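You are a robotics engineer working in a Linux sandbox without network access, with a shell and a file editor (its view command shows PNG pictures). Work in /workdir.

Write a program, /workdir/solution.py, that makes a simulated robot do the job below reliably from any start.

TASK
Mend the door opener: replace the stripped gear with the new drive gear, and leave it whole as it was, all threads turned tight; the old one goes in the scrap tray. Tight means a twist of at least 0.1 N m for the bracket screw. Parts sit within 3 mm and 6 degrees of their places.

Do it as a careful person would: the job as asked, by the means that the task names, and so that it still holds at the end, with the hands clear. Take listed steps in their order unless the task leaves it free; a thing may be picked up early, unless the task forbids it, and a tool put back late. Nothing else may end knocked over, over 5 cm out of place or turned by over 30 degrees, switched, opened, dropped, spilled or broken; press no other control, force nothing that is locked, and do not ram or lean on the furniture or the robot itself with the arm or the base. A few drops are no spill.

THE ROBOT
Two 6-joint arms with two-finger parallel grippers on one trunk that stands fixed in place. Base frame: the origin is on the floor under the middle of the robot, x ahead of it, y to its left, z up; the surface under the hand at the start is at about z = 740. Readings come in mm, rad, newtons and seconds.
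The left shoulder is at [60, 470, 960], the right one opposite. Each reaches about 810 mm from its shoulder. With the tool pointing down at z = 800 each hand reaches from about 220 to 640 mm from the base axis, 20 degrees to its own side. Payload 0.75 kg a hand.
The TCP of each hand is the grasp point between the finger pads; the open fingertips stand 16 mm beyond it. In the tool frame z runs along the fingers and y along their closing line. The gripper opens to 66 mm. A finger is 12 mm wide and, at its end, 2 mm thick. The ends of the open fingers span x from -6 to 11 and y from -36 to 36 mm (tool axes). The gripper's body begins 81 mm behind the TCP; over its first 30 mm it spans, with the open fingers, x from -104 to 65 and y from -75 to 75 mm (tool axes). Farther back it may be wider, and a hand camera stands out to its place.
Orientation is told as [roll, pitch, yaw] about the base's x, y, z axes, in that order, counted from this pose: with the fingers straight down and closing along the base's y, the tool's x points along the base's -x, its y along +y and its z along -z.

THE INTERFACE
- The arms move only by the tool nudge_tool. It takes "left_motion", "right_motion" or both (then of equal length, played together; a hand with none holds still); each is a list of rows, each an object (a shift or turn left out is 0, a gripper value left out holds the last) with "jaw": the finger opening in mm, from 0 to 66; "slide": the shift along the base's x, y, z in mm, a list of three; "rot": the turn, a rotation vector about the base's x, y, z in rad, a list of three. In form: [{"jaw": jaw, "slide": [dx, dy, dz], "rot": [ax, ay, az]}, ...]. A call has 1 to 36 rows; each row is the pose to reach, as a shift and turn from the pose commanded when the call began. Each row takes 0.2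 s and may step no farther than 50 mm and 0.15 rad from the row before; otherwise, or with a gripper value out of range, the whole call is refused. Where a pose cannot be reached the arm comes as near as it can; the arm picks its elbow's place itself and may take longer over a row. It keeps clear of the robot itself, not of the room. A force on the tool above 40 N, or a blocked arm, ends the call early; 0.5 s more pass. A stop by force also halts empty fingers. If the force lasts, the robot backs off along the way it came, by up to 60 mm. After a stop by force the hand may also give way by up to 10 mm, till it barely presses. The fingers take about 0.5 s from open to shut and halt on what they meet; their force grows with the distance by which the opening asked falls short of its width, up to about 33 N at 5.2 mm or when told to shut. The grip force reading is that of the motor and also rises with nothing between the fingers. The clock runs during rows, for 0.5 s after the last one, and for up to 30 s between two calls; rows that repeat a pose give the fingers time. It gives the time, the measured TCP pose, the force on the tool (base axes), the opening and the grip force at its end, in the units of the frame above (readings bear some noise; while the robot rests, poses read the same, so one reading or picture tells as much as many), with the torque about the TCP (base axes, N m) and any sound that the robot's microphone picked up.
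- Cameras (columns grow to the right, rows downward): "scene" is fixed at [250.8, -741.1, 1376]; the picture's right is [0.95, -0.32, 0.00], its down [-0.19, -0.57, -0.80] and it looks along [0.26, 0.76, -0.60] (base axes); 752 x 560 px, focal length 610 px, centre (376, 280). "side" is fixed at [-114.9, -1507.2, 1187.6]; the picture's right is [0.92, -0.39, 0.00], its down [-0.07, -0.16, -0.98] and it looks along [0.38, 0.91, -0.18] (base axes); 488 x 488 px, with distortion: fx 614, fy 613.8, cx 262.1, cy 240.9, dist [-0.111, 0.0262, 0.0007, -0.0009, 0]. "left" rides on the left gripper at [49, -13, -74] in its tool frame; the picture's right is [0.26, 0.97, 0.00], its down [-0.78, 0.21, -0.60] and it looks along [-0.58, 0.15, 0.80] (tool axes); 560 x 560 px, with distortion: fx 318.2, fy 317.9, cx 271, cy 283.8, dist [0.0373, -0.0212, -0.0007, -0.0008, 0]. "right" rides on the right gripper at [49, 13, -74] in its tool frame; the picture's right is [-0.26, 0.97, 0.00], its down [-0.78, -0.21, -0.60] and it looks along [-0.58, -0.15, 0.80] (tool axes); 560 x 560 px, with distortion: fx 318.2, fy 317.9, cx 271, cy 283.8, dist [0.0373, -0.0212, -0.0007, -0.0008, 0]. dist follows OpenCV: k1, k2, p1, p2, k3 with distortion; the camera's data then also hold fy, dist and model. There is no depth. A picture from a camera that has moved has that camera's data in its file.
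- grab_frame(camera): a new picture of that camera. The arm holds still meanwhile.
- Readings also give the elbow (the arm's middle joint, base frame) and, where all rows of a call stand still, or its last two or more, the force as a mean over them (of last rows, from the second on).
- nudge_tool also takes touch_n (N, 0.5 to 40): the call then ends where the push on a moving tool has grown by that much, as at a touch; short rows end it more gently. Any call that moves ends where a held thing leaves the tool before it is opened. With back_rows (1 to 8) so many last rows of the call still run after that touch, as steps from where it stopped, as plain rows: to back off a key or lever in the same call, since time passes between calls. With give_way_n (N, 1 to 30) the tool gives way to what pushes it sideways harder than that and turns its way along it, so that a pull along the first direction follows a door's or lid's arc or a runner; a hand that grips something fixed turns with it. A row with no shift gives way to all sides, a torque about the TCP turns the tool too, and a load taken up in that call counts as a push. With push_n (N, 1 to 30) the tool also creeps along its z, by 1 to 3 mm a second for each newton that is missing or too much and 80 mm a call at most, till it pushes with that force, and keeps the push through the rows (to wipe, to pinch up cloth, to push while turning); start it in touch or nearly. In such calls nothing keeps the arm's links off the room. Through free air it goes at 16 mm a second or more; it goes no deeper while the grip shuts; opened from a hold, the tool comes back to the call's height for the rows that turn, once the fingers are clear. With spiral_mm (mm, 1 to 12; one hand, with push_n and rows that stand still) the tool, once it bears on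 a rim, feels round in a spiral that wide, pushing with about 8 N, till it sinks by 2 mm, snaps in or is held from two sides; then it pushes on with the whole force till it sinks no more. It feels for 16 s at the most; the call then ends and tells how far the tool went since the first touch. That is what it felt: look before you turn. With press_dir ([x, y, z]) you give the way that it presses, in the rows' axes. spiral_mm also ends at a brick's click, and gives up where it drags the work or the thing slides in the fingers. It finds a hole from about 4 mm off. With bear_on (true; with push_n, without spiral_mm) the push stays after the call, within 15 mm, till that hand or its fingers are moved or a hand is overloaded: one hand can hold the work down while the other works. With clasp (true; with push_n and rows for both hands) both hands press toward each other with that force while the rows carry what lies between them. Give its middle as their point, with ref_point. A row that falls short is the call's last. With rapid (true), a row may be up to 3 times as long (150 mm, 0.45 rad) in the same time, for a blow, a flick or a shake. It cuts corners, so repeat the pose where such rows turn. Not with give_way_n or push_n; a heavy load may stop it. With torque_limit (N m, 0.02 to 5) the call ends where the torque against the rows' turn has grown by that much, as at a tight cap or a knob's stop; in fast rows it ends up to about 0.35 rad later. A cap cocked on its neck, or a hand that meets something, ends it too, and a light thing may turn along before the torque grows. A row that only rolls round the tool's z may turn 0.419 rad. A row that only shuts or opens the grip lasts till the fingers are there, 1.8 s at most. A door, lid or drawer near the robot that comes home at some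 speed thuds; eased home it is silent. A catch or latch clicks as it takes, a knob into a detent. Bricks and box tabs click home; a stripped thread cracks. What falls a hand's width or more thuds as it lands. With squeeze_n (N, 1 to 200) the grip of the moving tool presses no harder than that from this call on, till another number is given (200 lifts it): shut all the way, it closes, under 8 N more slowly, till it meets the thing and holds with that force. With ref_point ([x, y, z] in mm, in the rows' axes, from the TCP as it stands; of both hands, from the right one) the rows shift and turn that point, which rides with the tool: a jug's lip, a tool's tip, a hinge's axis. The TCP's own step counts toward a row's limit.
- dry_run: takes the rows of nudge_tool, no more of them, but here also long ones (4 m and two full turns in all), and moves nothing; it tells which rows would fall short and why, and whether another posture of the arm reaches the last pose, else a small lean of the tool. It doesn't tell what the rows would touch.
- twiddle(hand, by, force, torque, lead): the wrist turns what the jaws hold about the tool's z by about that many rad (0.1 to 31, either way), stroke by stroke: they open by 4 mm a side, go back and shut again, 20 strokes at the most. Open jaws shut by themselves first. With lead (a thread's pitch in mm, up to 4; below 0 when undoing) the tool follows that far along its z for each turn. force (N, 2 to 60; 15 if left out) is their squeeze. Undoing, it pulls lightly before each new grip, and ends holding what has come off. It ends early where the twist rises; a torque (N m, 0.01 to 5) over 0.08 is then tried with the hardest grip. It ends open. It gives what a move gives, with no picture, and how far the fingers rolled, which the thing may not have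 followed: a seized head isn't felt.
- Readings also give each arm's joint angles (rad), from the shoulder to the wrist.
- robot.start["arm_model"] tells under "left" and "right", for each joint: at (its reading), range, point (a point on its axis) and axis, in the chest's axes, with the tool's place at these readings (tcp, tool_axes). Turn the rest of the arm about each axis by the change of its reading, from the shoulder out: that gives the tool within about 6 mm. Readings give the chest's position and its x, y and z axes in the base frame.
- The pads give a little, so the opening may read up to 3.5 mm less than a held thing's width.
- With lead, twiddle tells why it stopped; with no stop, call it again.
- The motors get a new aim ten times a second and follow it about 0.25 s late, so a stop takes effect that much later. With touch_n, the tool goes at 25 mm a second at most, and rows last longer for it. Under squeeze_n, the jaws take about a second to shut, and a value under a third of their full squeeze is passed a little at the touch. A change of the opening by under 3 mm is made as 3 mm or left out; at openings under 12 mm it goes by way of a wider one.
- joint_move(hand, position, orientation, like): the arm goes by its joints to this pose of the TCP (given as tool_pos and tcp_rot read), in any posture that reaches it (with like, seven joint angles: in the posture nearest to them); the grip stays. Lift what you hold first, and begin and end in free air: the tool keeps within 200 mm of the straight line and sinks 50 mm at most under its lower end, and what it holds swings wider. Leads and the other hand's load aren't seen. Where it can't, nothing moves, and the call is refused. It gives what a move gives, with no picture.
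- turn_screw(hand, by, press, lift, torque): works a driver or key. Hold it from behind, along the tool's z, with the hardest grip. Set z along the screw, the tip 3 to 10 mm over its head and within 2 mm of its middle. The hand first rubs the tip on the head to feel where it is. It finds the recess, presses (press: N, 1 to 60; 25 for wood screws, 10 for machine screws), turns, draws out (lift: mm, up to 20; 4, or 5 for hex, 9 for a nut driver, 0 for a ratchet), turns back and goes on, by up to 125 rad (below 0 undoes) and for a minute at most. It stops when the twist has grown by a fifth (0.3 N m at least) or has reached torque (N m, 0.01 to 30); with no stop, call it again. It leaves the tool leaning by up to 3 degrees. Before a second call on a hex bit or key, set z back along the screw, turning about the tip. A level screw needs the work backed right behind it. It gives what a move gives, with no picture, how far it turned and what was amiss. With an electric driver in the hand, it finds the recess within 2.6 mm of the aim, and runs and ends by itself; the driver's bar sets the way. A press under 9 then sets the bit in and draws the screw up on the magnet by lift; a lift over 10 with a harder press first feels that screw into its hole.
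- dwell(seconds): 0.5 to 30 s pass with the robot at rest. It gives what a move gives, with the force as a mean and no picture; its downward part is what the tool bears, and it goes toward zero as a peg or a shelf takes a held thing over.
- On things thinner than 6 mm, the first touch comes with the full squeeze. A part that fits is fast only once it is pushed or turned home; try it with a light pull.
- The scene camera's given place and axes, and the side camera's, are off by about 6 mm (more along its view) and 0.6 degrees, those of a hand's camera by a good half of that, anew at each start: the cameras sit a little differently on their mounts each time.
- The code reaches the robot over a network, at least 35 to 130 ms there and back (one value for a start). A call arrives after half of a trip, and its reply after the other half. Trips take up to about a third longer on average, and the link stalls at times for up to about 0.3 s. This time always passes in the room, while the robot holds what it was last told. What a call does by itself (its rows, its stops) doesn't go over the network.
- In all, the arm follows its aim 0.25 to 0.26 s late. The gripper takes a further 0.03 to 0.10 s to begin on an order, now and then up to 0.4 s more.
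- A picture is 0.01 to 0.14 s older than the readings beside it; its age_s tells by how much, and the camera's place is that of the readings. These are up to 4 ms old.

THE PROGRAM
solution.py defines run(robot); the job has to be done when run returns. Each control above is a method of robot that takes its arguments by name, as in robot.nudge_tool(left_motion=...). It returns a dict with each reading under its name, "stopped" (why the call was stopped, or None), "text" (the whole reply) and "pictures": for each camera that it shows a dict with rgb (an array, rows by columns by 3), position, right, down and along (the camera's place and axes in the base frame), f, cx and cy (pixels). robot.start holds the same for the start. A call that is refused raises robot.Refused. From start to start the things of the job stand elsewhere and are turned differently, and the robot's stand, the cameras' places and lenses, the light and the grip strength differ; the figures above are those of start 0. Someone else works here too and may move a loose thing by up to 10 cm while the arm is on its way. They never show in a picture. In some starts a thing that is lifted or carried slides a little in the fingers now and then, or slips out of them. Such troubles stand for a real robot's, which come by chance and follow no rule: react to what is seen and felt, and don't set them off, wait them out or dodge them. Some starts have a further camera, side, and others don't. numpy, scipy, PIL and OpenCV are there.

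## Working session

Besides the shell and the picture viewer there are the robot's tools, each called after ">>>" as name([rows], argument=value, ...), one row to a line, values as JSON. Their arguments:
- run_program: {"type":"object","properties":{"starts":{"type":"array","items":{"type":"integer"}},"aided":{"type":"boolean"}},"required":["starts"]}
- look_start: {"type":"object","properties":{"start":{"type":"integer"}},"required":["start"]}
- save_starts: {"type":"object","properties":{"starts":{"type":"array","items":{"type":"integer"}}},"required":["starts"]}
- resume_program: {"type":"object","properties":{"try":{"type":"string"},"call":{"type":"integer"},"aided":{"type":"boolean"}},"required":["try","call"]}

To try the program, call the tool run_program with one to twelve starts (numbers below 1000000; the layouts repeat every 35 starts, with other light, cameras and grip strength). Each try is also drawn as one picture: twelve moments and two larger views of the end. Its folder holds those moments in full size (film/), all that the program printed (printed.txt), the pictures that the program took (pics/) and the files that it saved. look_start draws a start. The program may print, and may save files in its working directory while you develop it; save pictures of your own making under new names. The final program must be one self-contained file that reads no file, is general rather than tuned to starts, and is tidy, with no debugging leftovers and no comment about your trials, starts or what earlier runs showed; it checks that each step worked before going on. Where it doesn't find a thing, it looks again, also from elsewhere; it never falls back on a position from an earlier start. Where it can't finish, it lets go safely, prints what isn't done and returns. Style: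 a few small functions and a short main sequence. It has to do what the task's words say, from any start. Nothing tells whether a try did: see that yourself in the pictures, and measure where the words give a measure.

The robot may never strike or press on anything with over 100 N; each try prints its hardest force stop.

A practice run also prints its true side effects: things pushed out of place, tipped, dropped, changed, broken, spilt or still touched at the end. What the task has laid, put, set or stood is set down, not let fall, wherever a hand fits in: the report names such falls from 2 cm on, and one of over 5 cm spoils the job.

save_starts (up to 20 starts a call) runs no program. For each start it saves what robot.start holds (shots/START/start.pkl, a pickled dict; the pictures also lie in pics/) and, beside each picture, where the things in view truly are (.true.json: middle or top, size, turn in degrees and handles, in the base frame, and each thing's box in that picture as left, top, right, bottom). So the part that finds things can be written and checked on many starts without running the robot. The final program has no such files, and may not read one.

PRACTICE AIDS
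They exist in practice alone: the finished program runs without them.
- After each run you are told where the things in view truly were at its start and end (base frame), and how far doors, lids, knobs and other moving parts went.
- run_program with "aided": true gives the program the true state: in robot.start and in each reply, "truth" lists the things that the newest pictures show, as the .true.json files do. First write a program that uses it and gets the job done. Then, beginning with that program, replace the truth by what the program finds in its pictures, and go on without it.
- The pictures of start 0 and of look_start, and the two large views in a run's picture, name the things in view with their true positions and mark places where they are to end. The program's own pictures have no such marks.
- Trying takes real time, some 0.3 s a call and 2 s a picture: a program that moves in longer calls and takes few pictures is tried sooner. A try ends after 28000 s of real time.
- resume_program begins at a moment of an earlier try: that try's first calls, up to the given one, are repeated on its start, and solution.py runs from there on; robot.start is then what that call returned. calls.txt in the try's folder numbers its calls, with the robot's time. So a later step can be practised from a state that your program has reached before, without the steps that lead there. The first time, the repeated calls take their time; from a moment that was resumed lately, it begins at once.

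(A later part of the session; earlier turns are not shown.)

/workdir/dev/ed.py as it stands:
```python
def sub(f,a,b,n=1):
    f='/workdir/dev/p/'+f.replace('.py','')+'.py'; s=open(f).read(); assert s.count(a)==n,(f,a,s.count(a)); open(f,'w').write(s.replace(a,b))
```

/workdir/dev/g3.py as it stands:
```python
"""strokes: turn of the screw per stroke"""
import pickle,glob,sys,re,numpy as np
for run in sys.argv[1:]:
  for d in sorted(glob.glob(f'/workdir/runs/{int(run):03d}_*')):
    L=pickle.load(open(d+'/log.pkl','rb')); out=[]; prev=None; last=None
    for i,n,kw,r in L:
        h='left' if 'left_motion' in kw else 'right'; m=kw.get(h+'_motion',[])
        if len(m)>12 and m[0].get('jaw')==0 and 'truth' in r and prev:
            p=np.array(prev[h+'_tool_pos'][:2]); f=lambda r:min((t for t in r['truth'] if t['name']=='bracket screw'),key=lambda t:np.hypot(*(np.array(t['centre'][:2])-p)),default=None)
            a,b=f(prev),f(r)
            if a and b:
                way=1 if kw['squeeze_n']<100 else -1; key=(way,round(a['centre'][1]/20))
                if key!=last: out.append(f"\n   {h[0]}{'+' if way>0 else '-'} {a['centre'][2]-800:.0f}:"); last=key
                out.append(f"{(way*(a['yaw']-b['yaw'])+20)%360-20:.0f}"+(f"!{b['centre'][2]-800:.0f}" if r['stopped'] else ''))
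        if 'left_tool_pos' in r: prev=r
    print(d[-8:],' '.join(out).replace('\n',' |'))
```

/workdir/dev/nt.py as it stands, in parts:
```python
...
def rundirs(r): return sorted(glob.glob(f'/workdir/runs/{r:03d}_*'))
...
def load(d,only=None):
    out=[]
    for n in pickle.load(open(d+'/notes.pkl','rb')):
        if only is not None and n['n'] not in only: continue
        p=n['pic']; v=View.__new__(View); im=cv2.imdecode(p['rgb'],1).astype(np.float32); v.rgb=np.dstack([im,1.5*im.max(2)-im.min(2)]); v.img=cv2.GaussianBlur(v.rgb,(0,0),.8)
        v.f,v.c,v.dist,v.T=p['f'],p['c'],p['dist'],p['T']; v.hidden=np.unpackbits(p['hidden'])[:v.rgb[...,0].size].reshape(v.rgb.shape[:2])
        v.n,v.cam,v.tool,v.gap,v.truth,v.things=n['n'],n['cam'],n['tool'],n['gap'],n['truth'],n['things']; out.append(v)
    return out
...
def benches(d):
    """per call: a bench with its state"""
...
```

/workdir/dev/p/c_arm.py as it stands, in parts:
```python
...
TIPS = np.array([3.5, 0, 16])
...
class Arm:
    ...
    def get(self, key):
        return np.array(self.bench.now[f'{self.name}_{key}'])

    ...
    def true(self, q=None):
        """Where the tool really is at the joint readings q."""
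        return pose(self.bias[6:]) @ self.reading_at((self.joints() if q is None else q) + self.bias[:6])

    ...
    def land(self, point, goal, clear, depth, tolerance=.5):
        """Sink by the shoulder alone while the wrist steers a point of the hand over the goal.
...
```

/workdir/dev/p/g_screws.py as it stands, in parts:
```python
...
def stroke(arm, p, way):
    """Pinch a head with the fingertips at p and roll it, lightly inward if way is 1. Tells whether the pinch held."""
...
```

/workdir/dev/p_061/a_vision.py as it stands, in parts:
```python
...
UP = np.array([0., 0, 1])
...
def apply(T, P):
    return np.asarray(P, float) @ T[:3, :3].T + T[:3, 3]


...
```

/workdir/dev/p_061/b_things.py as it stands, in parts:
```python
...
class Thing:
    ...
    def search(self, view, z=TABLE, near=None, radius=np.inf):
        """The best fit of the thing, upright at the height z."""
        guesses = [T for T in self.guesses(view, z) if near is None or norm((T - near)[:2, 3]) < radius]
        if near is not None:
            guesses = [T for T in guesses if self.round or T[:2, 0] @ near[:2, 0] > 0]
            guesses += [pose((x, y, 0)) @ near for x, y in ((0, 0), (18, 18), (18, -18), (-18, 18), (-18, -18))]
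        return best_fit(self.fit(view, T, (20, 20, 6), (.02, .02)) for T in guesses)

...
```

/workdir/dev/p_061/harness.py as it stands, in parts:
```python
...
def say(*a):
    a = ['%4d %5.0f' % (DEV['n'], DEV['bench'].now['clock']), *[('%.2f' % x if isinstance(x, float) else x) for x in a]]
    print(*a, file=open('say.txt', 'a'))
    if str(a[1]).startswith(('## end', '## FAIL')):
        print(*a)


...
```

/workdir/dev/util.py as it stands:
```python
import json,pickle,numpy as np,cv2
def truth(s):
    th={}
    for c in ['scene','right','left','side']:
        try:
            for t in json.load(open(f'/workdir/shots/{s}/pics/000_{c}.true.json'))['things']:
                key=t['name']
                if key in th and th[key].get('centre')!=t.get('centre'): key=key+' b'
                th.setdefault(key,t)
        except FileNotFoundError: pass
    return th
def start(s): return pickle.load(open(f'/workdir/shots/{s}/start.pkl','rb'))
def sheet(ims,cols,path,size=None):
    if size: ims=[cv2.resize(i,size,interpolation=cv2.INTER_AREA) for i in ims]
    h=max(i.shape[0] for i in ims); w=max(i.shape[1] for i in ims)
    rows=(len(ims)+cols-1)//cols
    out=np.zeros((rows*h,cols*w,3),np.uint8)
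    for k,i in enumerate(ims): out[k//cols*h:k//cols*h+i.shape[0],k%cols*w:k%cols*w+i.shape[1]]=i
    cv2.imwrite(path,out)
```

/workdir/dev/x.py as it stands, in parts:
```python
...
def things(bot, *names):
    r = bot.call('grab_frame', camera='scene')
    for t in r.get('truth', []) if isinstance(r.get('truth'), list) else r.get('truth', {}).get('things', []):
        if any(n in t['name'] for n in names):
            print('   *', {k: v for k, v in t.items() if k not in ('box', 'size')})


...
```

```bash
cd /workdir/dev; python3 sm.py 64; python3 g3.py 64; python3 g12.py 64 2>/dev/null
```

```text
064_start20 ## end 11 rocks 5:1 6:1 7:1 sweeps 0
064_start22 ## end 11 rocks 8:1 sweeps 0
    [7] 321 the new gear has moved
064_start25 ## end 11 rocks 8:1 sweeps 0
    [9] 533 FORCE
064_start28 ## end 11 rocks  sweeps 0
064_start33 ## end 11 rocks 7:2 8:1 sweeps 0
    [6] 350 the scrap tray has moved x2
064_start34 ## end 11 rocks 7:1 8:8 sweeps 0
    [8] 459 the bracket does not go down; [10] 690 FORCE
_start20  |   l- 11: 314 318 305 323 315 314 308 325 295  |   r- 11: 0 309 321 313 315 314 320 317 320  |   r+ 17: 317 320 315 319 313 319 264 329!11 35  |   l+ 17: 309 311 321 307 322 311 287 2!11
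_start22  |   r- 11: 0 308 322 316 315 315 320 314 314  |   r- 11: 300 322 314 319 312 319 315 322  |   r+ 17: 295 301 308 314 307 309 316 19!11  |   r+ 17: 305 317 313 316 316 318 281 4 0
_start25  |   r- 11: 0 320 323 316 11 311 319 319 319 306 302  |   r- 11: 314 324 309 321 313 320 317 316  |   r+ 17: 313 315 310 300 298 305 314 8!11 3!11  |   r+ 17: 317 313 309 318 301 310 290 8 0
_start28  |   l- 11: 0 310 317 309 315 311 319 309 326  |   r- 11: 316 315 309 319 312 316 312  |   r+ 17: 322 308 319 310 320 307 279 3 0 0!11  |   l+ 17: 312 310 321 321 310 318 268 312!11
_start33  |   l- 11: 0 308 317 313 318 314 317 314 318 310  |   l- 11: 311 313 306 322 318 314 305 306  |   l+ 17: 301 312 305 319 312 323 298 2 -1!11  |   l+ 17: 314 304 321 312 320 307 288 3
_start34  |   l- 11: 321 323 322 312 323 323 321 324  |   l- 11: 0 315 318 310 -16 330 314 320 312 322 324  |   l+ 17: 303 295 296 312 52 309 302 286 14!11  |   l+ 17: 309 310 311 312 279 316 308 18!11 4!11
out held 99 before [-0.33 -0.23  0.41] [0.86 0.57 1.27] after [-0.47  0.3 ] [0.8  0.38]
out lost 8 before [-1.35 -0.21  4.99] [1.18 0.39 1.28] after [-1.91  3.53] [1.53 1.39]
   x after [-4 -3 -3 -2 -2 -1  0  1] rows [8]
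in held 87 before [-0.2   0.24  0.18] [1.08 0.58 1.07] after [-0.16  0.11] [0.92 0.46]
in lost 18 before [-0.37  0.31  0.54] [1.12 0.49 1.72] after [-0.69  0.81] [9.26 4.21]
   x after [-12 -12 -12 -11 -10 -10  -9  -5  -3   1   6   8   8   9   9  10  11  11] rows [7 0 0 0 0 0 0 0 0 0 0 1 1 1 2 3 1 0 0 1 1]
```

```bash
cd /workdir/dev; for s in 20 25 33; do grep -B6 -m2 -E "stroke .* 0\.0$" /workdir/runs/064_start$s/say.txt | cut -c1-120; echo; done; grep -h "landed" /workdir/runs/064_*/say.txt | awk '{print $NF}' | sort -n | uniq -c
```

```text
 184   317     land [1.66 0.38 6.11]
 185   318     land [-0.48 -1.71  5.12]
 186   320     land [-0.72 -0.47  3.91]
 187   321     land [-0.72 -0.47  4.21]
 188   322     land [-0.61 -0.16  4.61]
 189   324     landed [1.22 1.65 5.81] [-3.  -3.2 -0.1] 4
 190   329   stroke [1.22 1.65 5.81] [2.32 4.34 4.69] [0.6 1.  0.1] 0.0
--
 513   894     land [-0.95 -0.86  3.92]
 514   896     land [-1.48 -0.89  2.72]
 515   897     land [-1.15 -0.68  2.62]
 516   898     land [-0.45  0.03  1.13]
 517   900     landed [2.43 0.58 0.65] [ 0.2 -0.2  3.1] 5
 518   903 STOPPED stopped in row 11 (right hand): the held thing left the tool; the commanded pose is now the measured 
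 519   904   stroke [2.43 0.58 0.65] [ 7.39 -7.43 -0.09] [-3.6 -3.2 -0.9] 0.0

  75   131   head [ 0.29  0.52 -0.09] 1.00 True
  75   131    * bracket screw [350.0, -32.0, 811.0] -90.00 0
  75   131    * bracket screw [350.0, -148.0, 811.0] -90.00 0
  79   136     land [0.12 0.42 6.26]
  80   137     land [-0.79  0.09  5.54]
  81   139     landed [0.63 2.49 5.36] [2.5 4.1 0.1] 1
  82   144   stroke [0.63 2.49 5.36] [1.18 2.56 4.08] [ 0.6 -0.2 -0.2] 0.0
--
 113   199   head [0.13 0.36 3.05] 1.00 True
 113   199    * bracket screw [350.0, -32.0, 814.0] 149.00 0
 113   199    * bracket screw [350.0, -148.0, 811.0] -90.00 0
 117   203     land [-0.5   0.71  5.88]
 118   204     land [-0.44  0.58  5.98]
 119   206     landed [-0.01  0.68  6.09] [0.5 0.4 0.2] 1
 120   211   stroke [-0.01  0.68  6.09] [0.39 3.85 5.71] [2.2 3.5 3.1] 0.0

  84   129     land [0.19 0.2  7.66]
  85   130     land [ 0.41 -0.03  6.56]
  86   132     land [-0.01  0.29  6.67]
  87   133     land [-0.01  0.29  6.77]
  88   134     land [-0.72  0.06  5.86]
  89   136     landed [ 0.52 -0.52  3.77] [-3.3  2.6  0.9] 4
  90   140   stroke [ 0.52 -0.52  3.77] [4.92 1.55 3.27] [-0.1 -0.2  4.6] 0.0
--
 562   928     land [ 0.54 -0.07  8.61]
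 563   929     land [ 0.64 -0.29  6.12]
 564   930     land [-1.79  0.68  3.61]
 565   931     land [-0.68  0.18  3.21]
 566   933     landed [-0.18 -0.06 -0.17] [-8.8 11.4  1.9] 3
 567   937 STOPPED stopped in row 14 (left hand): the held thing left the tool; the commanded pose is now the measured o
 568   938   stroke [-0.18 -0.06 -0.17] [-7.35 -2.49 -0.1 ] [ 6.7 -9.2 -0.7] 0.0

      5 0
     52 1
     35 2
     29 3
     26 4
     20 5
     18 6
      9 7
      9 8
      6 9
      4 10
      6 11
      3 12
      1 14
      1 16
      1 20
```

```bash
cd /workdir/dev; python3 - <<'E'
from ed import sub
sub('g_screws', """    arm.land(TIPS, p, 4.5, 2, .8)
""", """    for _ in range(3):
        arm.land(TIPS, p, 4.5, 2, .8)
        if apply(arm.true(), TIPS)[2] < p[2] + 1.8:
            break
""")
sub('g_screws', "held = all([stroke(arm, seated - UP, way) for _ in range(strokes)])", "held = all(stroke(arm, seated - UP, way) for _ in range(strokes))")
sub('g_screws', """    for _ in range(8):
        height""", """    for _ in range(10):
        height""")
E
grep -E "tray|MISSED|peek" /workdir/runs/064_start33/say.txt | cut -c1-200; awk '$1>=425 && $1<=500' /workdir/runs/064_start34/say.txt | grep -v "\*" | cut -c1-170
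```

```text
  14    24 find scrap tray [ 522.69 -136.76  741.67] 0.75
 312   513 peek [-0.51 53.36 -1.2 ] -1.29
 324   526 ## 6 put the stripped gear in the tray
 349   581 peek [ 0.01 54.71 -0.23] -0.67
 350   581 spot scrap tray [-15.95 -17.37  -0.86] [-0.01  0.02  0.02] 0.73
 350   581    * scrap tray inside None -33.00 None
 350   581    * scrap tray [526.0, -141.0, 754.0] -123.00 0
 350   581 MISSED the scrap tray has moved
 353   590 peek [-1.86 79.42  0.93] -0.62
 354   590 spot scrap tray [13.31 20.07 -0.22] [ 0.01 -0.01 -0.25] 0.87
 354   590    * scrap tray inside None -33.00 None
 354   590    * scrap tray [526.0, -141.0, 754.0] -123.00 0
 354   590 MISSED the scrap tray has moved
 357   598 peek [ 2.25 53.14  2.79] -0.67
 358   598 spot scrap tray [-1.01 -0.65  0.4 ] [-0.02  0.    0.21] 0.66
 358   598    * scrap tray inside None -33.00 None
 358   598    * scrap tray [526.0, -141.0, 754.0] -123.00 0
 384   641 peek [29.7  54.88  1.13] -0.56
 427   709 peek [  2.07 -55.67   2.83] -0.47
 427   686 pinched bracket [ 0.62 -0.26  0.93] 39.7 [-3.1  6.6  2.3]
 428   688    ease [  0.14   0.92 -22.64] [ 2.7 -6.3 -5.9]
 429   690    ease [ -0.72   2.6  -13.29] [ 1.  -2.  -6.5]
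 430   692    ease [-0.63  1.98 -5.09] [ 1.2 -3.1 -6.1]
 431   694    ease [-1.    2.48 -3.08] [ 0.5 -1.8 -6.2]
 431   694   route left [array([317., -14., 805.]), array([396.,  58., 904.])] room 15.99 15
 432   696 peek [  0.82 -56.87   3.22] -0.46
 433   696   locate left [0. 0. 0.] [0. 0. 0.] 0.00 [1.23 1.3  1.81]
 433   696   route left [array([394.,  59., 901.]), array([451.,  58., 889.])] room 12.06 11.06
 435   699   locate left [-0.17 -0.05  0.11] [ 0.02  0.03 -0.02] 1.00 [0.35 0.51 0.22]
 435   699 in hand bracket [-0.15 -0.05  0.76] [ 0.08 -0.07 -0.  ] 0.88 at [452.06  61.46 868.02] 39.7
 437   701     land [-0.27  1.24 16.34]
 438   702     land [-0.39  0.2  16.82]
 439   703     land [ 0.62 -0.91 15.18]
 440   704     land [-0.55  1.   13.85]
 441   705     land [-0.92  0.58 11.08]
 442   707     land [-0.65 -0.07  6.38]
 443   708     land [-0.65 -0.16  5.88]
 444   709     land [-0.57  0.44  5.69]
 445   710     land [-0.15  0.02  5.28]
 446   712     landed [ 0.54 -0.05 -4.59] [-5.3  6.4  4.3] 8
 447   714    ease [ 0.46 -0.01 38.13] [ 4.1 -2.7  8.2]
 448   718     rock [ 1.56 -1.85 40.36] [-7.9  7.8 -2. ]
 449   720    ease [ 2.05 -2.14 40.08] [-8.8  9.5  9.9]
 450   723     rock [ 2.89 -3.43 40.15] [-5.2  6.1  8.4]
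 451   725    ease [ 2.9  -3.42 40.16] [-1.8  2.6  9.8]
 452   729     rock [ 2.07 -2.41 40.07] [-6.3  7.  11.3]
 453   731    ease [ 2.27 -2.4  40.07] [ 4.2 -3.3 14.9]
 454   735     rock [ 2.18 -2.34 40.07] [-7.   8.1 11.3]
 455   737    ease [ 2.36 -2.42 40.07] [ 3.2 -2.5 16.4]
 456   740     rock [ 2.26 -2.19 39.98] [-6.7  7.8 11.4]
 457   742    ease [ 2.36 -2.29 39.97] [-0.3  1.5 13.4]
 458   746     rock [ 1.79 -1.65 39.97] [-7.6  7.8 10.7]
 458   746 pressed [ 1.79 -1.65 39.97] [-7.6  7.8 10.7]
 459   748 MISSED the bracket does not go down
 459   748   route left [array([450.,  58., 891.]), array([ 401.,   90., 1030.])] room 13.28 12.28
 461   752   locate left [0.82 0.48 0.77] [-0.08 -0.1   0.02] 0.93 [1.08 1.25 0.44]
 461   752 choose bracket left cost 4.37 tilt 0.00 [451.  60. 812.] -0.75 32
 461   752   route left [array([ 401.,   91., 1034.]), array([396.,  88., 904.])] room 28.18 15
 462   758 peek [ 29.85 -55.12   0.19] -0.46
 463   758   locate left [0. 0. 0.] [0. 0. 0.] 0.00 [1.83 1.97 1.68]
 463   758   route left [array([396.,  88., 904.]), array([451.,  58., 889.])] room 11.29 10.29
 465   760   locate left [-0.98 -0.2  -0.83] [ 0.12  0.04 -0.02] 1.00 [0.64 1.23 0.25]
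 465   760 in hand bracket [ 0.    0.01 -0.04] [ 0.09  1.01 -0.03] 0.88 at [449.65  60.85 867.92] 39.7
 466   761     land [-1.19  0.23 16.33]
 467   762     land [-0.75 -0.1  16.41]
 468   763     land [ 0.48 -0.44 15.69]
 469   764     land [ 0.12 -0.07 13.52]
 470   765     land [-0.4   0.35 10.55]
 471   766     land [-0.58  0.92  7.38]
 472   768     land [-0.72  0.98  4.49]
 473   769     land [-0.7   0.87  4.29]
 474   770     land [ 1.27 -0.58  2.75]
 475   771     land [ 0.82 -0.3   1.46]
 476   772     land [ 0.08  0.45 -0.41]
 477   774     landed [-0.27 -0.44 -4.21] [ 3.3 -2.9  0.1] 10
 478   776    ease [ 0.13 -0.3  38.27] [ 1.6 -2.1  9. ]
 479   780     rock [ 0.91 -0.32 39.12] [-7.9  8.7 -1.6]
 480   782    ease [ 1.32 -0.51 38.75] [-8.1  8.8 10. ]
 481   786     rock [-0.51  0.73 25.  ] [-0.8  0.7 -0.5]
 482   788    ease [0.07 1.05 9.9 ] [-0.6  1.3  0.5]
 483   790    ease [ 0.03  0.66 -0.13] [-4.3  2.8  4.4]
 484   790 pressed [ 0.12  0.65 -0.43] [-2.9  3.5 10.1]
 487   794   locate left [ 0.12 -0.06 -0.08] [-0.01  0.01 -0.07] 0.87 [0.22 0.55 0.21]
 487   794 spot on shaft bracket [-0.04  0.04  0.24] [-0.04  0.02  0.07] 0.96
 487   794 ## 9 run in the right screw
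 488   795   route left [array([453.,  57., 888.]), array([429.,  83., 990.]), array([423.,  37., 990.]), array([452.,   2., 859.])] room 4.59 5.34
 492   802   locate left [-0.34 -0.59  0.83] [-0.24  0.    0.05] 0.75 [0.2  0.31 0.37]
 496   805   locate left [ 0.85 -0.32 -0.23] [-0.04 -0.25 -0.46] 0.73 [0.17 0.23 0.2 ]
 496   805   head [0.16 0.03 5.87] 1.00 True
 498   808   locate left [-0.59  0.51 -0.94] [0.08 0.19 0.4 ] 0.85 [0.15 0.22 0.16]
 498   808   head [-0.17 -0.06  6.5 ] 0.87 True
```

```bash
cd /workdir/dev; cat g2.py v2.py; python3 g2.py tray 64:33:350 64:33:354 64:33:358
```

```text
from nt import *
th=make_things(); ims=[]
for a in sys.argv[2:]:
    r,s,n=map(int,a.split(':')); v=[v for v in load(rundir(r,s),range(n,n+12)) if v.n>=n][0]; t=th[sys.argv[1]]
    T0=v.things[sys.argv[1]][0]; T,g=t.search(v,T0[2,3],T0,130); print(a,g,gap_to(T0,T)[:3])
    c=v.project(T[:3,3]).astype(int); h=int(abs(v.project(apply(T,np.array(t.hull)*1.25))-c).max()); k=400/(2*h)
    im=cv2.resize(bgr(v),None,fx=k,fy=k,interpolation=cv2.INTER_CUBIC); im=draw(v,t.edges,T,im,k=k)
    im=cv2.getRectSubPix(im,(400,400),tuple(map(float,c*k))); ims.append(label(im,a+' %.2f'%g))
sheet(ims,min(len(ims),3),'/workdir/dev/a.png')
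"""v2.py run:start:call ... whole pictures with all known outlines"""
from nt import *
ims=[]; th=make_things(); cache={}
for a in sys.argv[1:]:
    r,s,n=map(int,a.split(':')); d=rundir(r,s)
    cache[d]=load(d,range(n,n+12))
    v=[v for v in cache[d] if v.n>=n][0]; im=bgr(v)
    for k,(T,held) in v.things.items():
        if T is None and held is not None and v.tool is not None: T=v.tool@held
        if T is not None and th[k].edges is not None: draw(v,th[k].edges[::2],T,im,(0,255,0) if k!='opener' else (255,255,0))
    ims.append(label(cv2.resize(im,(480,480*im.shape[0]//im.shape[1]),interpolation=cv2.INTER_AREA),f'{s}:{v.n}'))
sheet(ims,min(len(ims),4),'/workdir/dev/a.png')
64:33:350 0.7319984580152378 [-15.95 -17.37  -0.86]
64:33:354 0.8706651104575367 [13.31 20.07 -0.22]
64:33:358 0.6597222222222222 [-1.01 -0.65  0.4 ]
```

View /workdir/dev/a.png

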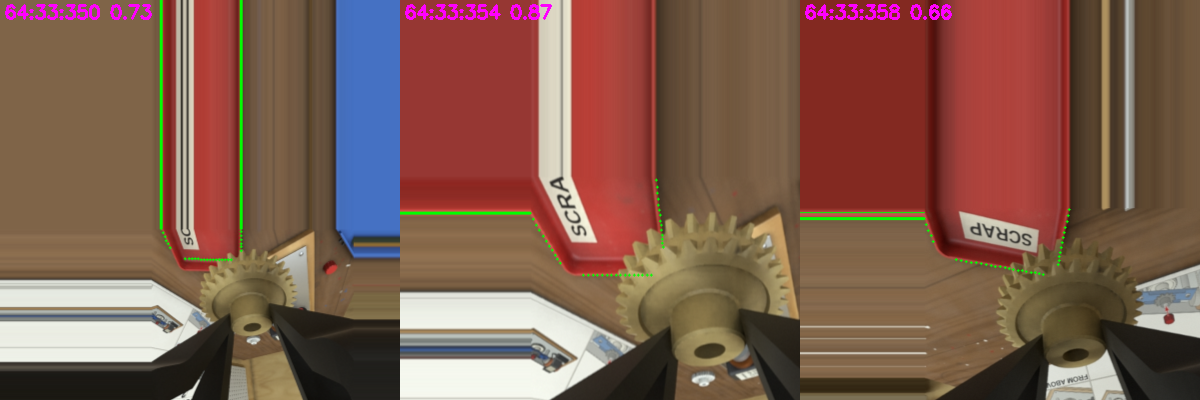

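```bash
cd /workdir/dev; python3 - <<'E'
from ed import sub
sub('f_carry', "for x in (0, 30) for y in", "for x in (0, 30, 70, 110) for y in")
E
grep -h -A1 "peek" /workdir/runs/05[79]_*/say.txt /workdir/runs/064_*/say.txt | grep -B1 "scrap tray" | grep -v "^--" | paste - - | sed 's/  */ /g' | cut -c1-150
```

```text
(no output)
```

```bash
cd /workdir/dev; for f in /workdir/runs/059_*/say.txt /workdir/runs/064_*/say.txt; do grep -E " peek |spot scrap" $f | grep -B1 "spot scrap" | grep -v "^--" | paste - - | sed 's/  */ /g' | cut -c1-150; done
```

```text
 249 458 peek [-0.89 79.52 4.26] -0.77	 250 458 spot scrap tray [-22.46 -7.96 -1.45] [-0.05 -0.02 0.38] 0.87
 253 465 peek [-1.24 80.18 5.32] -0.88	 254 465 spot scrap tray [-2.31 -4.06 0.12] [-0.15 0.01 -0.41] 0.77
 266 467 peek [29.94 54.97 -1.34] -0.64	 267 467 spot scrap tray [ 5.6 -0.83 -4.53] [-0.03 0.1 0.01] 0.73
 286 531 peek [ 29.22 -53.86 -3.49] -0.89	 287 531 spot scrap tray [-8.92 9.54 -3.13] [-0.06 0.02 -0.13] 1.00
 249 472 peek [ 0.07 77.6 0.75] -0.96	 250 472 spot scrap tray [-0.98 3.31 0. ] [ 0.02 -0.02 0.07] 1.00
 243 474 peek [ 29.96 -110.11 3.12] -0.96	 244 474 spot scrap tray [-9.51 10.67 -0.37] [-0.63 0.28 0.14] 1.00
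 235 452 peek [ 31.8 -109.29 2.87] -1.01	 236 452 spot scrap tray [-1.49 -1.24 -4.23] [ 0.02 0.07 -1.12] 1.00
 246 477 peek [ 30.09 -109.72 2.69] -0.99	 247 477 spot scrap tray [ 2.14 6.36 -4.49] [-0.12 -0.01 -0.01] 1.00
 324 551 peek [ 0.53 108.96 4.64] -0.92	 325 551 spot scrap tray [-5.34 4.67 -2.04] [0.03 0.01 0.25] 0.87
 236 450 peek [ -1.76 109.59 -1.14] -0.93	 237 450 spot scrap tray [ 0.22 14.1 -7.24] [ 0.08 0.23 -0.35] 0.76
 248 455 peek [ 31.27 -109.07 3.21] -1.02	 249 455 spot scrap tray [ 9.27 11.37 -4.24] [-0.16 0.04 1.1 ] 1.00
 281 512 peek [ 30.42 -109.95 -2.99] -1.01	 282 512 spot scrap tray [-1.49 10.19 -1.32] [-0.86 -0.12 -0.45] 1.00
 268 489 peek [ 33.46 -79.8 3.23] -0.67	 269 489 spot scrap tray [-5.93 4.95 -0.08] [-0.02 -0.06 -0.51] 1.00
 321 570 peek [ 0.18 79.56 -1.6 ] -0.88	 322 570 spot scrap tray [-6.9 4.76 -4.52] [ 0.05 0.04 -0.09] 1.00
 308 534 peek [ 31.09 -53.58 4.15] -0.87	 309 534 spot scrap tray [-7.34 -3.12 0.71] [-0.01 -0. 90. ] 1.00
 337 588 peek [ 32.42 -109.47 4.02] -0.98	 338 588 spot scrap tray [-1.1 -0.68 -4.53] [ 0.02 0.02 -1.13] 1.00
 312 522 peek [ 31.41 -79.6 1.78] -0.95	 313 522 spot scrap tray [-7.96 5.7 -2.89] [-0.09 0.03 0.06] 0.98
 349 581 peek [ 0.01 54.71 -0.23] -0.67	 350 581 spot scrap tray [-15.95 -17.37 -0.86] [-0.01 0.02 0.02] 0.73
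 353 590 peek [-1.86 79.42 0.93] -0.62	 354 590 spot scrap tray [13.31 20.07 -0.22] [ 0.01 -0.01 -0.25] 0.87
 357 598 peek [ 2.25 53.14 2.79] -0.67	 358 598 spot scrap tray [-1.01 -0.65 0.4 ] [-0.02 0. 0.21] 0.66
 365 592 peek [ 2.28 -54.32 2.68] -0.75	 366 592 spot scrap tray [-6.74 -0.66 -0.35] [-0.01 -0. 0.33] 0.83
```

```bash
cd /workdir/dev; cat sl.py; ls /workdir/runs/059_start31; for f in /workdir/runs/0[45]*/say.txt; do awk -v f=$f '/ ## /{step=$4} /pinched/{pin=$0} /left the tool/{ if (step!=3 && step!=4 && step!=9 && step!=10) {print f, "step", step; print "   " pin; print "   " $0}}' $f; done | sed 's/  */ /g; s/the held thing left the tool; the commanded pose is now the measured one//' | cut -c1-160
```

```text
import pickle,glob,sys,numpy as np
for d in sorted(glob.glob('/workdir/runs/*')):
    try: L=pickle.load(open(d+'/log.pkl','rb'))
    except Exception as e: continue
    ev=[]
    for e in L:
        if len(e)!=4: continue
        i,n,kw,r=e
        s=str(r.get('stopped'))
        if 'left the tool' in s:
            h='left' if 'left_motion' in kw else 'right'
            ev.append((i,h[0],np.round(r[h+'_tool_pos']).tolist(),r[h+'_finger_gap']))
    if int(d.split('/')[-1][:3])>=40 or ev: print(d.split('/')[-1],len(L),ev)
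calls.txt
film
film.png
log.pkl
notes.pkl
pics
printed.txt
say.txt
solution.py
states.pkl
/workdir/runs/050_start10/say.txt step 11
 259 485 pinched bracket [-0.48 0.69 -0.45] 39.7 [ 0.9 -2.3 -0.2]
 368 713 STOPPED stopped in row 7 (left hand):  [393.9 68.31 831.37] 0.0
/workdir/runs/050_start11/say.txt step 11
 266 497 pinched bracket [0.4 0.5 1.26] 39.7 [2. 4.7 2.2]
 373 715 STOPPED stopped in row 10 (right hand):  [466.77 -44.8 832.29] 0.0
/workdir/runs/050_start15/say.txt step 11
 279 501 pinched bracket [ 0.65 -0.68 0.8 ] 39.5 [ 3. -3.9 0. ]
 386 722 STOPPED stopped in row 18 (left hand):  [406.07 121.1 832.68] 0.0
/workdir/runs/050_start3/say.txt step 11
 251 480 pinched bracket [-0.12 -0.11 -0.28] 39.7 [0.5 0.2 0. ]
 365 710 STOPPED stopped in row 17 (left hand):  [448.98 114.43 831.75] 0.0
/workdir/runs/052_start3/say.txt step 2
 46 72 pinched sprocket [ 0.04 -0.52 1.51] 22.3 [ 1.3 -1.3 0.5]
 47 76 STOPPED stopped in row 12 (left hand):  [441.61 52.93 901.05] 0.0
/workdir/runs/052_start7/say.txt step 5
 185 348 pinched bracket [ 0.1 -0.46 -1.15] 39.8 [3.1 2.3 5.6]
 186 352 STOPPED stopped in row 14 (right hand):  [460.9 -38.61 888.02] 0.0
/workdir/runs/053_start3/say.txt step 2
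 48 76 pinched sprocket [-0.5 -0.52 -0.64] 22.6 [ 2.3 -2.4 0.3]
 50 81 STOPPED stopped in row 7 (left hand):  [443.44 53.9 872.99] 0.0
/workdir/runs/053_start7/say.txt step 14
 670 1158 pinched sprocket [ 1.01 -0.09 1.1 ] 22.4 [2.7 5. 1.1]
 674 1167 STOPPED stopped in row 10 (right hand):  [404.39 -25.34 905.8 ] 0.0
/workdir/runs/054_start3/say.txt step end
 
 226 428 STOPPED stopped in row 12 (right hand):  [432.53 4.15 832.3 ] 0.0
/workdir/runs/054_start3/say.txt step end
 
 248 477 STOPPED stopped in row 19 (right hand):  [449.08 -10.06 834.04] 0.0
/workdir/runs/054_start3/say.txt step end
 
 285 560 STOPPED stopped in row 11 (right hand):  [433.32 4.31 832.17] 0.0
/workdir/runs/056_start3/say.txt step end
 
 261 516 STOPPED stopped in row 13 (right hand):  [431.72 2.53 832.17] 0.0
/workdir/runs/056_start3/say.txt step end
 
 308 626 STOPPED stopped in row 10 (right hand):  [435.31 6.17 832.25] 0.0
/workdir/runs/057_start16/say.txt step 2
 48 83 pinched sprocket [ 0.09 0.51 -1.27] 22.3 [ 2.3 -3. -0.4]
 55 97 STOPPED stopped in row 6 (left hand):  [328.92 88.72 903.69] 0.0
/workdir/runs/057_start4/say.txt step 14
 704 1173 pinched sprocket [-0.05 0.28 -0.51] 22.9 [-4.2 -0.2 0.5]
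 705 1175 STOPPED stopped in row 5 (left hand):  [396.77 456.2 779.8 ] 0.0
/workdir/runs/059_start28/say.txt step 5
 258 438 pinched bracket [ 0.09 -0.05 0.67] 39.8 [6.8 6.3 9. ]
 267 455 STOPPED stopped in row 1 (right hand):  [457.84 -49.51 897.26] 0.0
/workdir/runs/059_start31/say.txt step 2
 45 81 pinched sprocket [-1.06 -0.07 0.39] 22.1 [ 3.2 -3.9 6.3]
 53 98 STOPPED stopped in row 8 (left hand):  [271.81 161.41 796.15] 0.0
```

```bash
cd /workdir/dev; cat > g13.py <<'E'
"""true slide of the load in the fingers, from aided logs: part's true place relative to the read tool, call by call"""
from nt import *
names={'cap':'shaft cap','sprocket':'chain sprocket','bracket':'bearing bracket','old':'stripped gear','new':'new drive gear','driver':'cross screwdriver'}
for run in map(int,sys.argv[1:]):
  for d in rundirs(run):
    L={i:r for i,n,kw,r in pickle.load(open(d+'/log.pkl','rb'))}
    cur=None; out=[]
    for n,b in benches(d):
        a=next((a for a in b.arms if a.load),None); r=L.get(n)
        if a is None or r is None or 'left_tool_pos' not in r: 
            if a is None: cur=None
            continue
        k=[k for k,t in b.things.items() if t is a.load][0]
        t=[t for t in r.get('truth',[]) if t['name']==names[k]]
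        if not t or not t[0].get('centre'): continue
        p=apply(inv(a.true()),t[0]['centre'])
        if cur and cur[0]==k and norm(p-cur[1])>3.2 and a.get('finger_gap')>8: out.append(f"{k}@{n} d={np.round(p-cur[1])} tilt {t[0].get('tilt')}")
        if cur and cur[0]==k and a.get('finger_gap')<8: out.append(f"{k}@{n} LOST"); cur=None; continue
        cur=(k,p)
    print(d[-11:],'; '.join(out))
E
python3 g13.py 57 59 64 | cut -c1-400
```

```text
057_start10 sprocket@65 d=[-0.  2.  6.] tilt 0; old@252 d=[-1. -3.  0.] tilt 1; new@277 d=[-0.  6. -0.] tilt 0; driver@511 d=[ 5.  7. -3.] tilt 88; driver@561 d=[ 4. 10. -3.] tilt 87; driver@594 d=[-1.  7. -0.] tilt 86; driver@637 d=[ 2. -3.  5.] tilt 88
057_start12 cap@27 d=[-6. -7.  1.] tilt 1; sprocket@49 d=[-6. -5. -0.] tilt 1; bracket@210 d=[-12.  -6.  -1.] tilt 1; new@271 d=[8. 5. 1.] tilt 1; bracket@305 d=[13.  7.  1.] tilt 2; driver@464 d=[ 5. -0. -2.] tilt 87; driver@498 d=[10. -3. -4.] tilt 85; driver@550 d=[ 4. -4. -3.] tilt 87; sprocket@582 d=[ 8.  6. -0.] tilt 1; cap@622 d=[ 8.  6. -1.] tilt 2
057_start13 cap@27 d=[3. 1. 1.] tilt 0; bracket@206 d=[5. 1. 0.] tilt 1; old@244 d=[ 2. -3.  1.] tilt 12; old@246 d=[-2.  2.  2.] tilt 0; new@269 d=[-4. -0.  0.] tilt 0; bracket@311 d=[-6. -2. -1.] tilt 1; driver@502 d=[0. 5. 1.] tilt 87; driver@593 d=[-0. -4.  1.] tilt 88
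057_start14 bracket@203 d=[ 1. -4. -0.] tilt 0; driver@529 d=[ 1. 12. -2.] tilt 87; driver@576 d=[ 4. 11. -1.] tilt 85; driver@624 d=[ 3. 12. -1.] tilt 86; driver@675 d=[ 3. 12. -1.] tilt 85; driver@723 d=[ 3. 11. -1.] tilt 86; driver@768 d=[ 3. 12. -1.] tilt 85
057_start15 new@296 d=[ 4. -1. -0.] tilt 1; new@298 d=[-0. -5.  9.] tilt 1; driver@512 d=[4. 1. 1.] tilt 87; driver@672 d=[ 1. -1. -3.] tilt 87; driver@674 d=[-33. -22. -12.] tilt 83
057_start16 cap@32 d=[ 2.  2. -1.] tilt 0; sprocket@55 LOST
/057_start2 bracket@238 d=[-1. -4. -1.] tilt 0; new@306 d=[-4.  6.  1.] tilt 0; bracket@349 d=[ 3.  3. -0.] tilt 1; driver@522 d=[ 3.  2. -2.] tilt 86; driver@552 d=[ 5.  3. -2.] tilt 86; driver@604 d=[ 5.  0. -2.] tilt 88
/057_start4 sprocket@51 d=[-6.  4. -2.] tilt 1; bracket@212 d=[-5.  1.  1.] tilt 2; new@281 d=[ 1. -2.  5.] tilt 0; bracket@319 d=[ 3. -2. -1.] tilt 2; sprocket@705 LOST; sprocket@724 d=[4. 1. 0.] tilt 1; sprocket@737 d=[ 1.  1. -3.] tilt 25
/057_start5 old@241 d=[ 6. -2. -0.] tilt 0; old@247 d=[2. 3. 1.] tilt 0; old@252 d=[ 1. -3.  1.] tilt 1; old@280 d=[-3.  5. -0.] tilt 1; driver@545 d=[-7.  3.  2.] tilt 87; driver@598 d=[-4.  5.  3.] tilt 87; driver@634 d=[-4.  1.  1.] tilt 86; driver@692 d=[-4.  5.  4.] tilt 86; driver@726 d=[ 6. -5.  0.] tilt 87
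/057_start6 old@288 d=[ 8. -0. -0.] tilt 0; new@318 d=[ 2. -3.  1.] tilt 1; driver@626 d=[-9.  1.  7.] tilt 88; driver@669 d=[-6.  1.  4.] tilt 87; driver@756 d=[ 5. -0. -3.] tilt 89; sprocket@788 d=[ 2. -3.  1.] tilt 1
/057_start8 sprocket@52 d=[-1.  4. -1.] tilt 0; bracket@206 d=[  8. -13.   0.] tilt 0; bracket@209 d=[2. 0. 3.] tilt 26; bracket@212 d=[-3.  0. -1.] tilt 1; bracket@218 d=[-2.  1. -3.] tilt 0; bracket@221 d=[ 1. -1.  3.] tilt 26; bracket@242 d=[-8. 12. -2.] tilt 1; bracket@245 d=[  7. -11.  -1.] tilt 1; bracket@248 d=[ 2. -1.  4.] tilt 26; bracket@251 d=[-2.  0. -3.] tilt 1; bracket@254 d=[ 2. -1.
/057_start9 sprocket@56 d=[2. 2. 2.] tilt 0; old@251 d=[-10.  -6.   1.] tilt 1; new@277 d=[ 1. 12. -3.] tilt 1; new@279 d=[-2. -0.  5.] tilt 1; driver@529 d=[15.  6. -6.] tilt 88; driver@567 d=[ 8.  7. -3.] tilt 87; driver@616 d=[-4.  2.  2.] tilt 88; driver@619 d=[-2.  1.  2.] tilt 87
059_start18 sprocket@57 d=[-1.  3. -1.] tilt 0; old@249 d=[4. 1. 1.] tilt 0; old@251 d=[-2.  5. -2.] tilt 8; old@253 d=[ 1.  1. -3.] tilt 1; driver@530 d=[-7.  1.  4.] tilt 87; driver@575 d=[-3. -2.  2.] tilt 86; driver@628 d=[-4. -2.  2.] tilt 86; driver@675 d=[-2. -2.  3.] tilt 86; driver@751 d=[ 8. -3. -2.] tilt 88
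059_start19 bracket@230 d=[-3. -4. -1.] tilt 0; new@294 d=[ 1.  5. -0.] tilt 1; bracket@348 d=[4. 4. 1.] tilt 1; driver@522 d=[12.  1. -6.] tilt 88; driver@580 d=[14.  0. -4.] tilt 87; driver@610 d=[ 3.  3. -0.] tilt 86; driver@649 d=[-6.  1.  2.] tilt 87; sprocket@697 d=[ 1. -3.  2.] tilt 0
059_start20 sprocket@49 d=[-4.  2.  1.] tilt 0; bracket@254 d=[ 6.  0. -1.] tilt 0; old@286 d=[12. -5. -2.] tilt 1; new@310 d=[-4. -8.  2.] tilt 0; bracket@349 d=[-5. -1.  1.] tilt 1
059_start21 old@249 d=[-7.  0.  0.] tilt 1; new@277 d=[7. 5. 0.] tilt 1; driver@542 d=[ 4. -4. -5.] tilt 88; driver@588 d=[ 5.  0. -3.] tilt 86; driver@631 d=[1. 5. 1.] tilt 88
059_start23 cap@30 d=[-2. -3. -2.] tilt 1; sprocket@58 d=[-5. -7. -1.] tilt 2; bracket@214 d=[ -4. -10.  -1.] tilt 2; old@243 d=[-5. -7.  1.] tilt 0; new@273 d=[ 3. -6.  1.] tilt 0; bracket@310 d=[4. 9. 3.] tilt 2; driver@505 d=[-1.  7.  2.] tilt 88; driver@551 d=[-3.  4.  0.] tilt 86; driver@600 d=[-2.  5.  1.] tilt 87; driver@650 d=[-2.  4.  1.] tilt 87; driver@752 d=[-4. -4.  3.] tilt 89; sproc
059_start25 sprocket@54 d=[ 2. -4. -3.] tilt 2; sprocket@55 d=[-2. -1.  2.] tilt 0; bracket@206 d=[10. -0. -0.] tilt 1; old@235 d=[ 6.  3. -1.] tilt 0; bracket@308 d=[-9.  0. -0.] tilt 2; driver@480 d=[-9. -2.  4.] tilt 87; driver@533 d=[-8. -3.  3.] tilt 87; driver@571 d=[-5. -3.  3.] tilt 87; driver@620 d=[ 2. -1. -4.] tilt 86; driver@621 d=[-4. -4.  2.] tilt 85; driver@675 d=[ 3. -2.  0.] tilt 
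059_start27 sprocket@50 d=[-1. -4.  0.] tilt 1; bracket@212 d=[-10.  -9.  -1.] tilt 3; old@246 d=[-5.  1. -1.] tilt 0; new@266 d=[-5.  4.  1.] tilt 1; bracket@320 d=[9. 9. 1.] tilt 1; driver@605 d=[13. -8. -5.] tilt 88; driver@652 d=[11.  0. -5.] tilt 86; driver@690 d=[-4.  9.  1.] tilt 88; sprocket@721 d=[ 4.  3. -0.] tilt 1; cap@780 d=[-7.  9. -0.] tilt 12; cap@782 d=[ 8. -9.  2.] tilt 12; cap@8
059_start28 sprocket@60 d=[ 4.  6. -1.] tilt 1; bracket@266 d=[ 2. 22. 44.] tilt 114; bracket@267 LOST; bracket@288 d=[-5.  5.  0.] tilt 179; old@324 d=[-3.  2. -1.] tilt 0; new@351 d=[ 1. -7.  0.] tilt 2; bracket@394 d=[  3. -21.  -0.] tilt 179
059_start29 sprocket@50 d=[-4.  1. -0.] tilt 0; bracket@204 d=[ 0. -3. -1.] tilt 0; old@236 d=[-2. -5. -0.] tilt 1; new@271 d=[-5.  0.  5.] tilt 0; new@273 d=[1. 2. 2.] tilt 1; driver@469 d=[ 8. 11. -3.] tilt 86; driver@502 d=[ 1.  8. -1.] tilt 87; driver@537 d=[-5. -6.  2.] tilt 88
059_start30 cap@27 d=[-3.  1. -1.] tilt 0; bracket@214 d=[ 5.  7. -0.] tilt 0; old@248 d=[ 5.  2. -0.] tilt 0; new@274 d=[-0.  5. -1.] tilt 0; bracket@313 d=[-4. -5.  1.] tilt 1; driver@515 d=[-1. -5.  5.] tilt 87; driver@517 d=[2. 0. 3.] tilt 87; driver@563 d=[-3. -7.  1.] tilt 87; driver@618 d=[-8. -8.  2.] tilt 86; driver@680 d=[-7. -7.  4.] tilt 86; driver@735 d=[-7. -7.  4.] tilt 86; driver@7
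059_start31 sprocket@53 LOST; old@281 d=[ 1.  5. -1.] tilt 1; new@305 d=[7. 0. 1.] tilt 1; driver@520 d=[  4. -11.   1.] tilt 87; driver@567 d=[ 3. -8. -0.] tilt 87; driver@629 d=[2. 6. 0.] tilt 87; driver@632 d=[-4.  1.  0.] tilt 87
059_start32 new@295 d=[-1.  5.  1.] tilt 0; bracket@336 d=[-1.  3.  0.] tilt 0; driver@549 d=[ 3.  4. -1.] tilt 87
064_start20 sprocket@51 d=[-4.  2.  0.] tilt 0; bracket@286 d=[6. 1. 0.] tilt 0; old@321 d=[14. -4. -3.] tilt 1; new@346 d=[-5. -7.  2.] tilt 0; bracket@386 d=[-5. -0.  0.] tilt 0
064_start22 bracket@278 d=[-2.  3. -0.] tilt 1; old@308 d=[ 4. -3.  1.] tilt 1; new@338 d=[-5. -2.  3.] tilt 0; new@341 d=[-5.  1. -1.] tilt 1; new@363 d=[-1.  3.  1.] tilt 1; bracket@395 d=[ 4. -5.  0.] tilt 1
064_start25 sprocket@53 d=[ 3. -5. -2.] tilt 2; bracket@306 d=[ 9.  0. -1.] tilt 1; old@337 d=[ 6.  2. -2.] tilt 0; bracket@408 d=[-9.  1.  1.] tilt 2
064_start28 bracket@276 d=[15.  0. -0.] tilt 0; old@312 d=[-5.  2. -1.] tilt 0; new@338 d=[-0. -7.  2.] tilt 1; bracket@395 d=[-17.  -2.   2.] tilt 1
064_start33 bracket@311 d=[-2. -4.  1.] tilt 0; old@349 d=[ 3.  2. -3.] tilt 1; old@351 d=[-10.   4.   4.] tilt 27; old@353 d=[11. -3. -2.] tilt 1; old@355 d=[-11.   2.   3.] tilt 27; new@384 d=[ 2. 11.  1.] tilt 1; bracket@427 d=[ 1.  3. -1.] tilt 1
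064_start34 
```

```bash
cd /workdir/dev; python3 - <<'E'
import glob,re,numpy as np,collections
C=collections.defaultdict(list)
for f in sorted(glob.glob('/workdir/runs/0[56]*/say.txt')):
    for l in open(f):
        m=re.search(r'in hand (.*?) \[(.*?)\] \[(.*?)\] ([\d.]+)',l)
        if m:
            d,r=(np.array(m[k].split(),float) for k in (2,3)); C[m[1]].append(d)
            if np.abs(d).max()>2.5 or np.abs(r[:2]).max()>6 or float(m[4])<.46: print(f[14:25],l.split()[0],m[1],d,r,m[4])
for k,v in C.items(): print(k,len(v),np.mean(v,0).round(2),np.std(v,0).round(2))
E
grep -E "^ *(29[4-9]|30[0-2]) " /workdir/runs/057_start15/say.txt | cut -c1-170;  grep -E "^ *(6[0-8]) " /workdir/runs/057_start10/say.txt | cut -c1-170
```

```text
050_start10 216 stripped gear [-0.58 -0.08 -0.91] [ 0.02  0.21 -0.01] 0.37
050_start11 201 stripped gear [-2.89 -0.08 -0.82] [ 0.02 -1.22 -0.  ] 0.47
052_start11 232 stripped gear [-2.83 -0.03 -0.51] [ 0.01 -1.14 -0.01] 0.48
052_start11 253 new gear [ 2.15 -0.16  3.02] [ 0.01 -1.12 -0.  ] 0.74
053_start10 48 shaft cap [-1.88  0.06 -0.82] [-0.   -0.37 -0.  ] 0.12
053_start10 79 sprocket [ 0.53  0.22 -1.06] [-0.02 -0.34 -0.  ] 0.29
053_start11 258 stripped gear [-3.13 -0.05 -0.69] [ 0.01 -1.33 -0.  ] 0.48
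053_start7/ 320 new gear [-0.94  0.05  0.14] [-0.03 -2.43  0.01] 0.42
053_start7/ 727 sprocket [-1.6  -0.07 -0.81] [ 0.06 -0.97 -0.04] 0.29
053_start7/ 761 sprocket [-2.61  0.08 -0.41] [ 0.01  0.1  -0.  ] 0.18
053_start7/ 792 sprocket [ 1.67 -0.24 -0.98] [ 0.09  1.23 -0.02] 0.09
057_start14 279 new gear [-0.71  0.01  0.11] [ 0.   -0.07 -0.  ] 0.34
059_start20 313 new gear [-1.2   0.08  3.69] [-0.01  0.13  0.  ] 0.85
059_start25 722 sprocket [-0.22  0.3   4.98] [-0.24  2.34  0.03] 0.72
059_start28 356 new gear [-0.56  0.13  2.72] [-0.02 -0.02  0.01] 0.78
059_start29 274 new gear [-0.58  0.13  3.18] [-0.   -0.15  0.  ] 0.83
059_start30 220 bracket [-0.09 -0.3  -3.19] [0.05 4.87 0.34] 0.38
064_start20 349 new gear [-1.13  0.1   3.19] [-0.   -0.08  0.  ] 0.82
064_start28 342 new gear [-1.43  0.04  4.81] [-0.   -0.27  0.  ] 0.84
shaft cap 77 [ 0.13 -0.03  0.47] [0.58 0.09 0.39]
sprocket 74 [-0.09 -0.03  0.07] [0.69 0.1  0.84]
bracket 82 [-0.   -0.01 -0.16] [0.49 0.09 0.64]
stripped gear 46 [-0.06 -0.06 -0.86] [1.12 0.08 1.05]
new gear 45 [-0.46 -0.01  1.15] [0.85 0.11 1.21]
 294   514    ease [-2.77  1.23  1.53] [-0.7  0.4 -4.3]
 294   514   route left [array([450., 321., 810.]), array([450., 321., 900.]), array([454.,  88., 921.])] room 17.87 15
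 296   520 peek [31.49 53.29  6.95] -0.66
 297   520   locate left [4.27 1.36 7.8 ] [-0.22 -0.88  0.21] 0.80 [0.75 0.81 0.77]
 297   520   route left [array([457.,  91., 922.]), array([399.,  58., 906.])] room 14.21 13.21
 299   523   locate left [ 0.1   0.42 -2.37] [-0.22  0.45  0.22] 0.90 [0.53 0.45 0.3 ]
 299   523 in hand new gear [-0.53 -0.12  0.83] [ 0.02 -0.05  0.  ] 0.55 at [398.9   58.91 869.63] 28.7
 300   524     land [-2.21  0.85 18.  ]
 301   525     land [-0.52  0.58 18.08]
 302   526     land [ 0.11  0.15 15.88]
  60   106    ease [0.09 0.57 0.55] [ 1.4 -3.   0.1]
  60   106   route left [array([401.,  16., 899.]), array([398.,  20., 900.]), array([271., 138., 900.]), array([271., 138., 794.])] room 16.16 15
  64   112   locate left [-2.03 -0.37 -0.46] [-0.22 -0.09 -0.08] 0.51 [1.09 1.95 1.57]
  64   112 in hand sprocket [ 0.84 -0.11  0.21] [0.07 1.7  0.01] 0.92 at [269.43 138.52 771.13] 22.1
  64   112    * chain sprocket [273.0, 131.0, 779.0] -95.00 0
  65   114    ease [ 0.35 -1.19 17.83] [-0.8  0.8  1.9]
  66   116    ease [ 0.35 -1.01  7.24] [-1.6  2.5 12.8]
  67   118    ease [ 0.8  -1.7   4.25] [-3.6  5.5 16.2]
  67   118 pressed [ 0.8  -1.7   4.25] [-3.6  5.5 16.2]
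```

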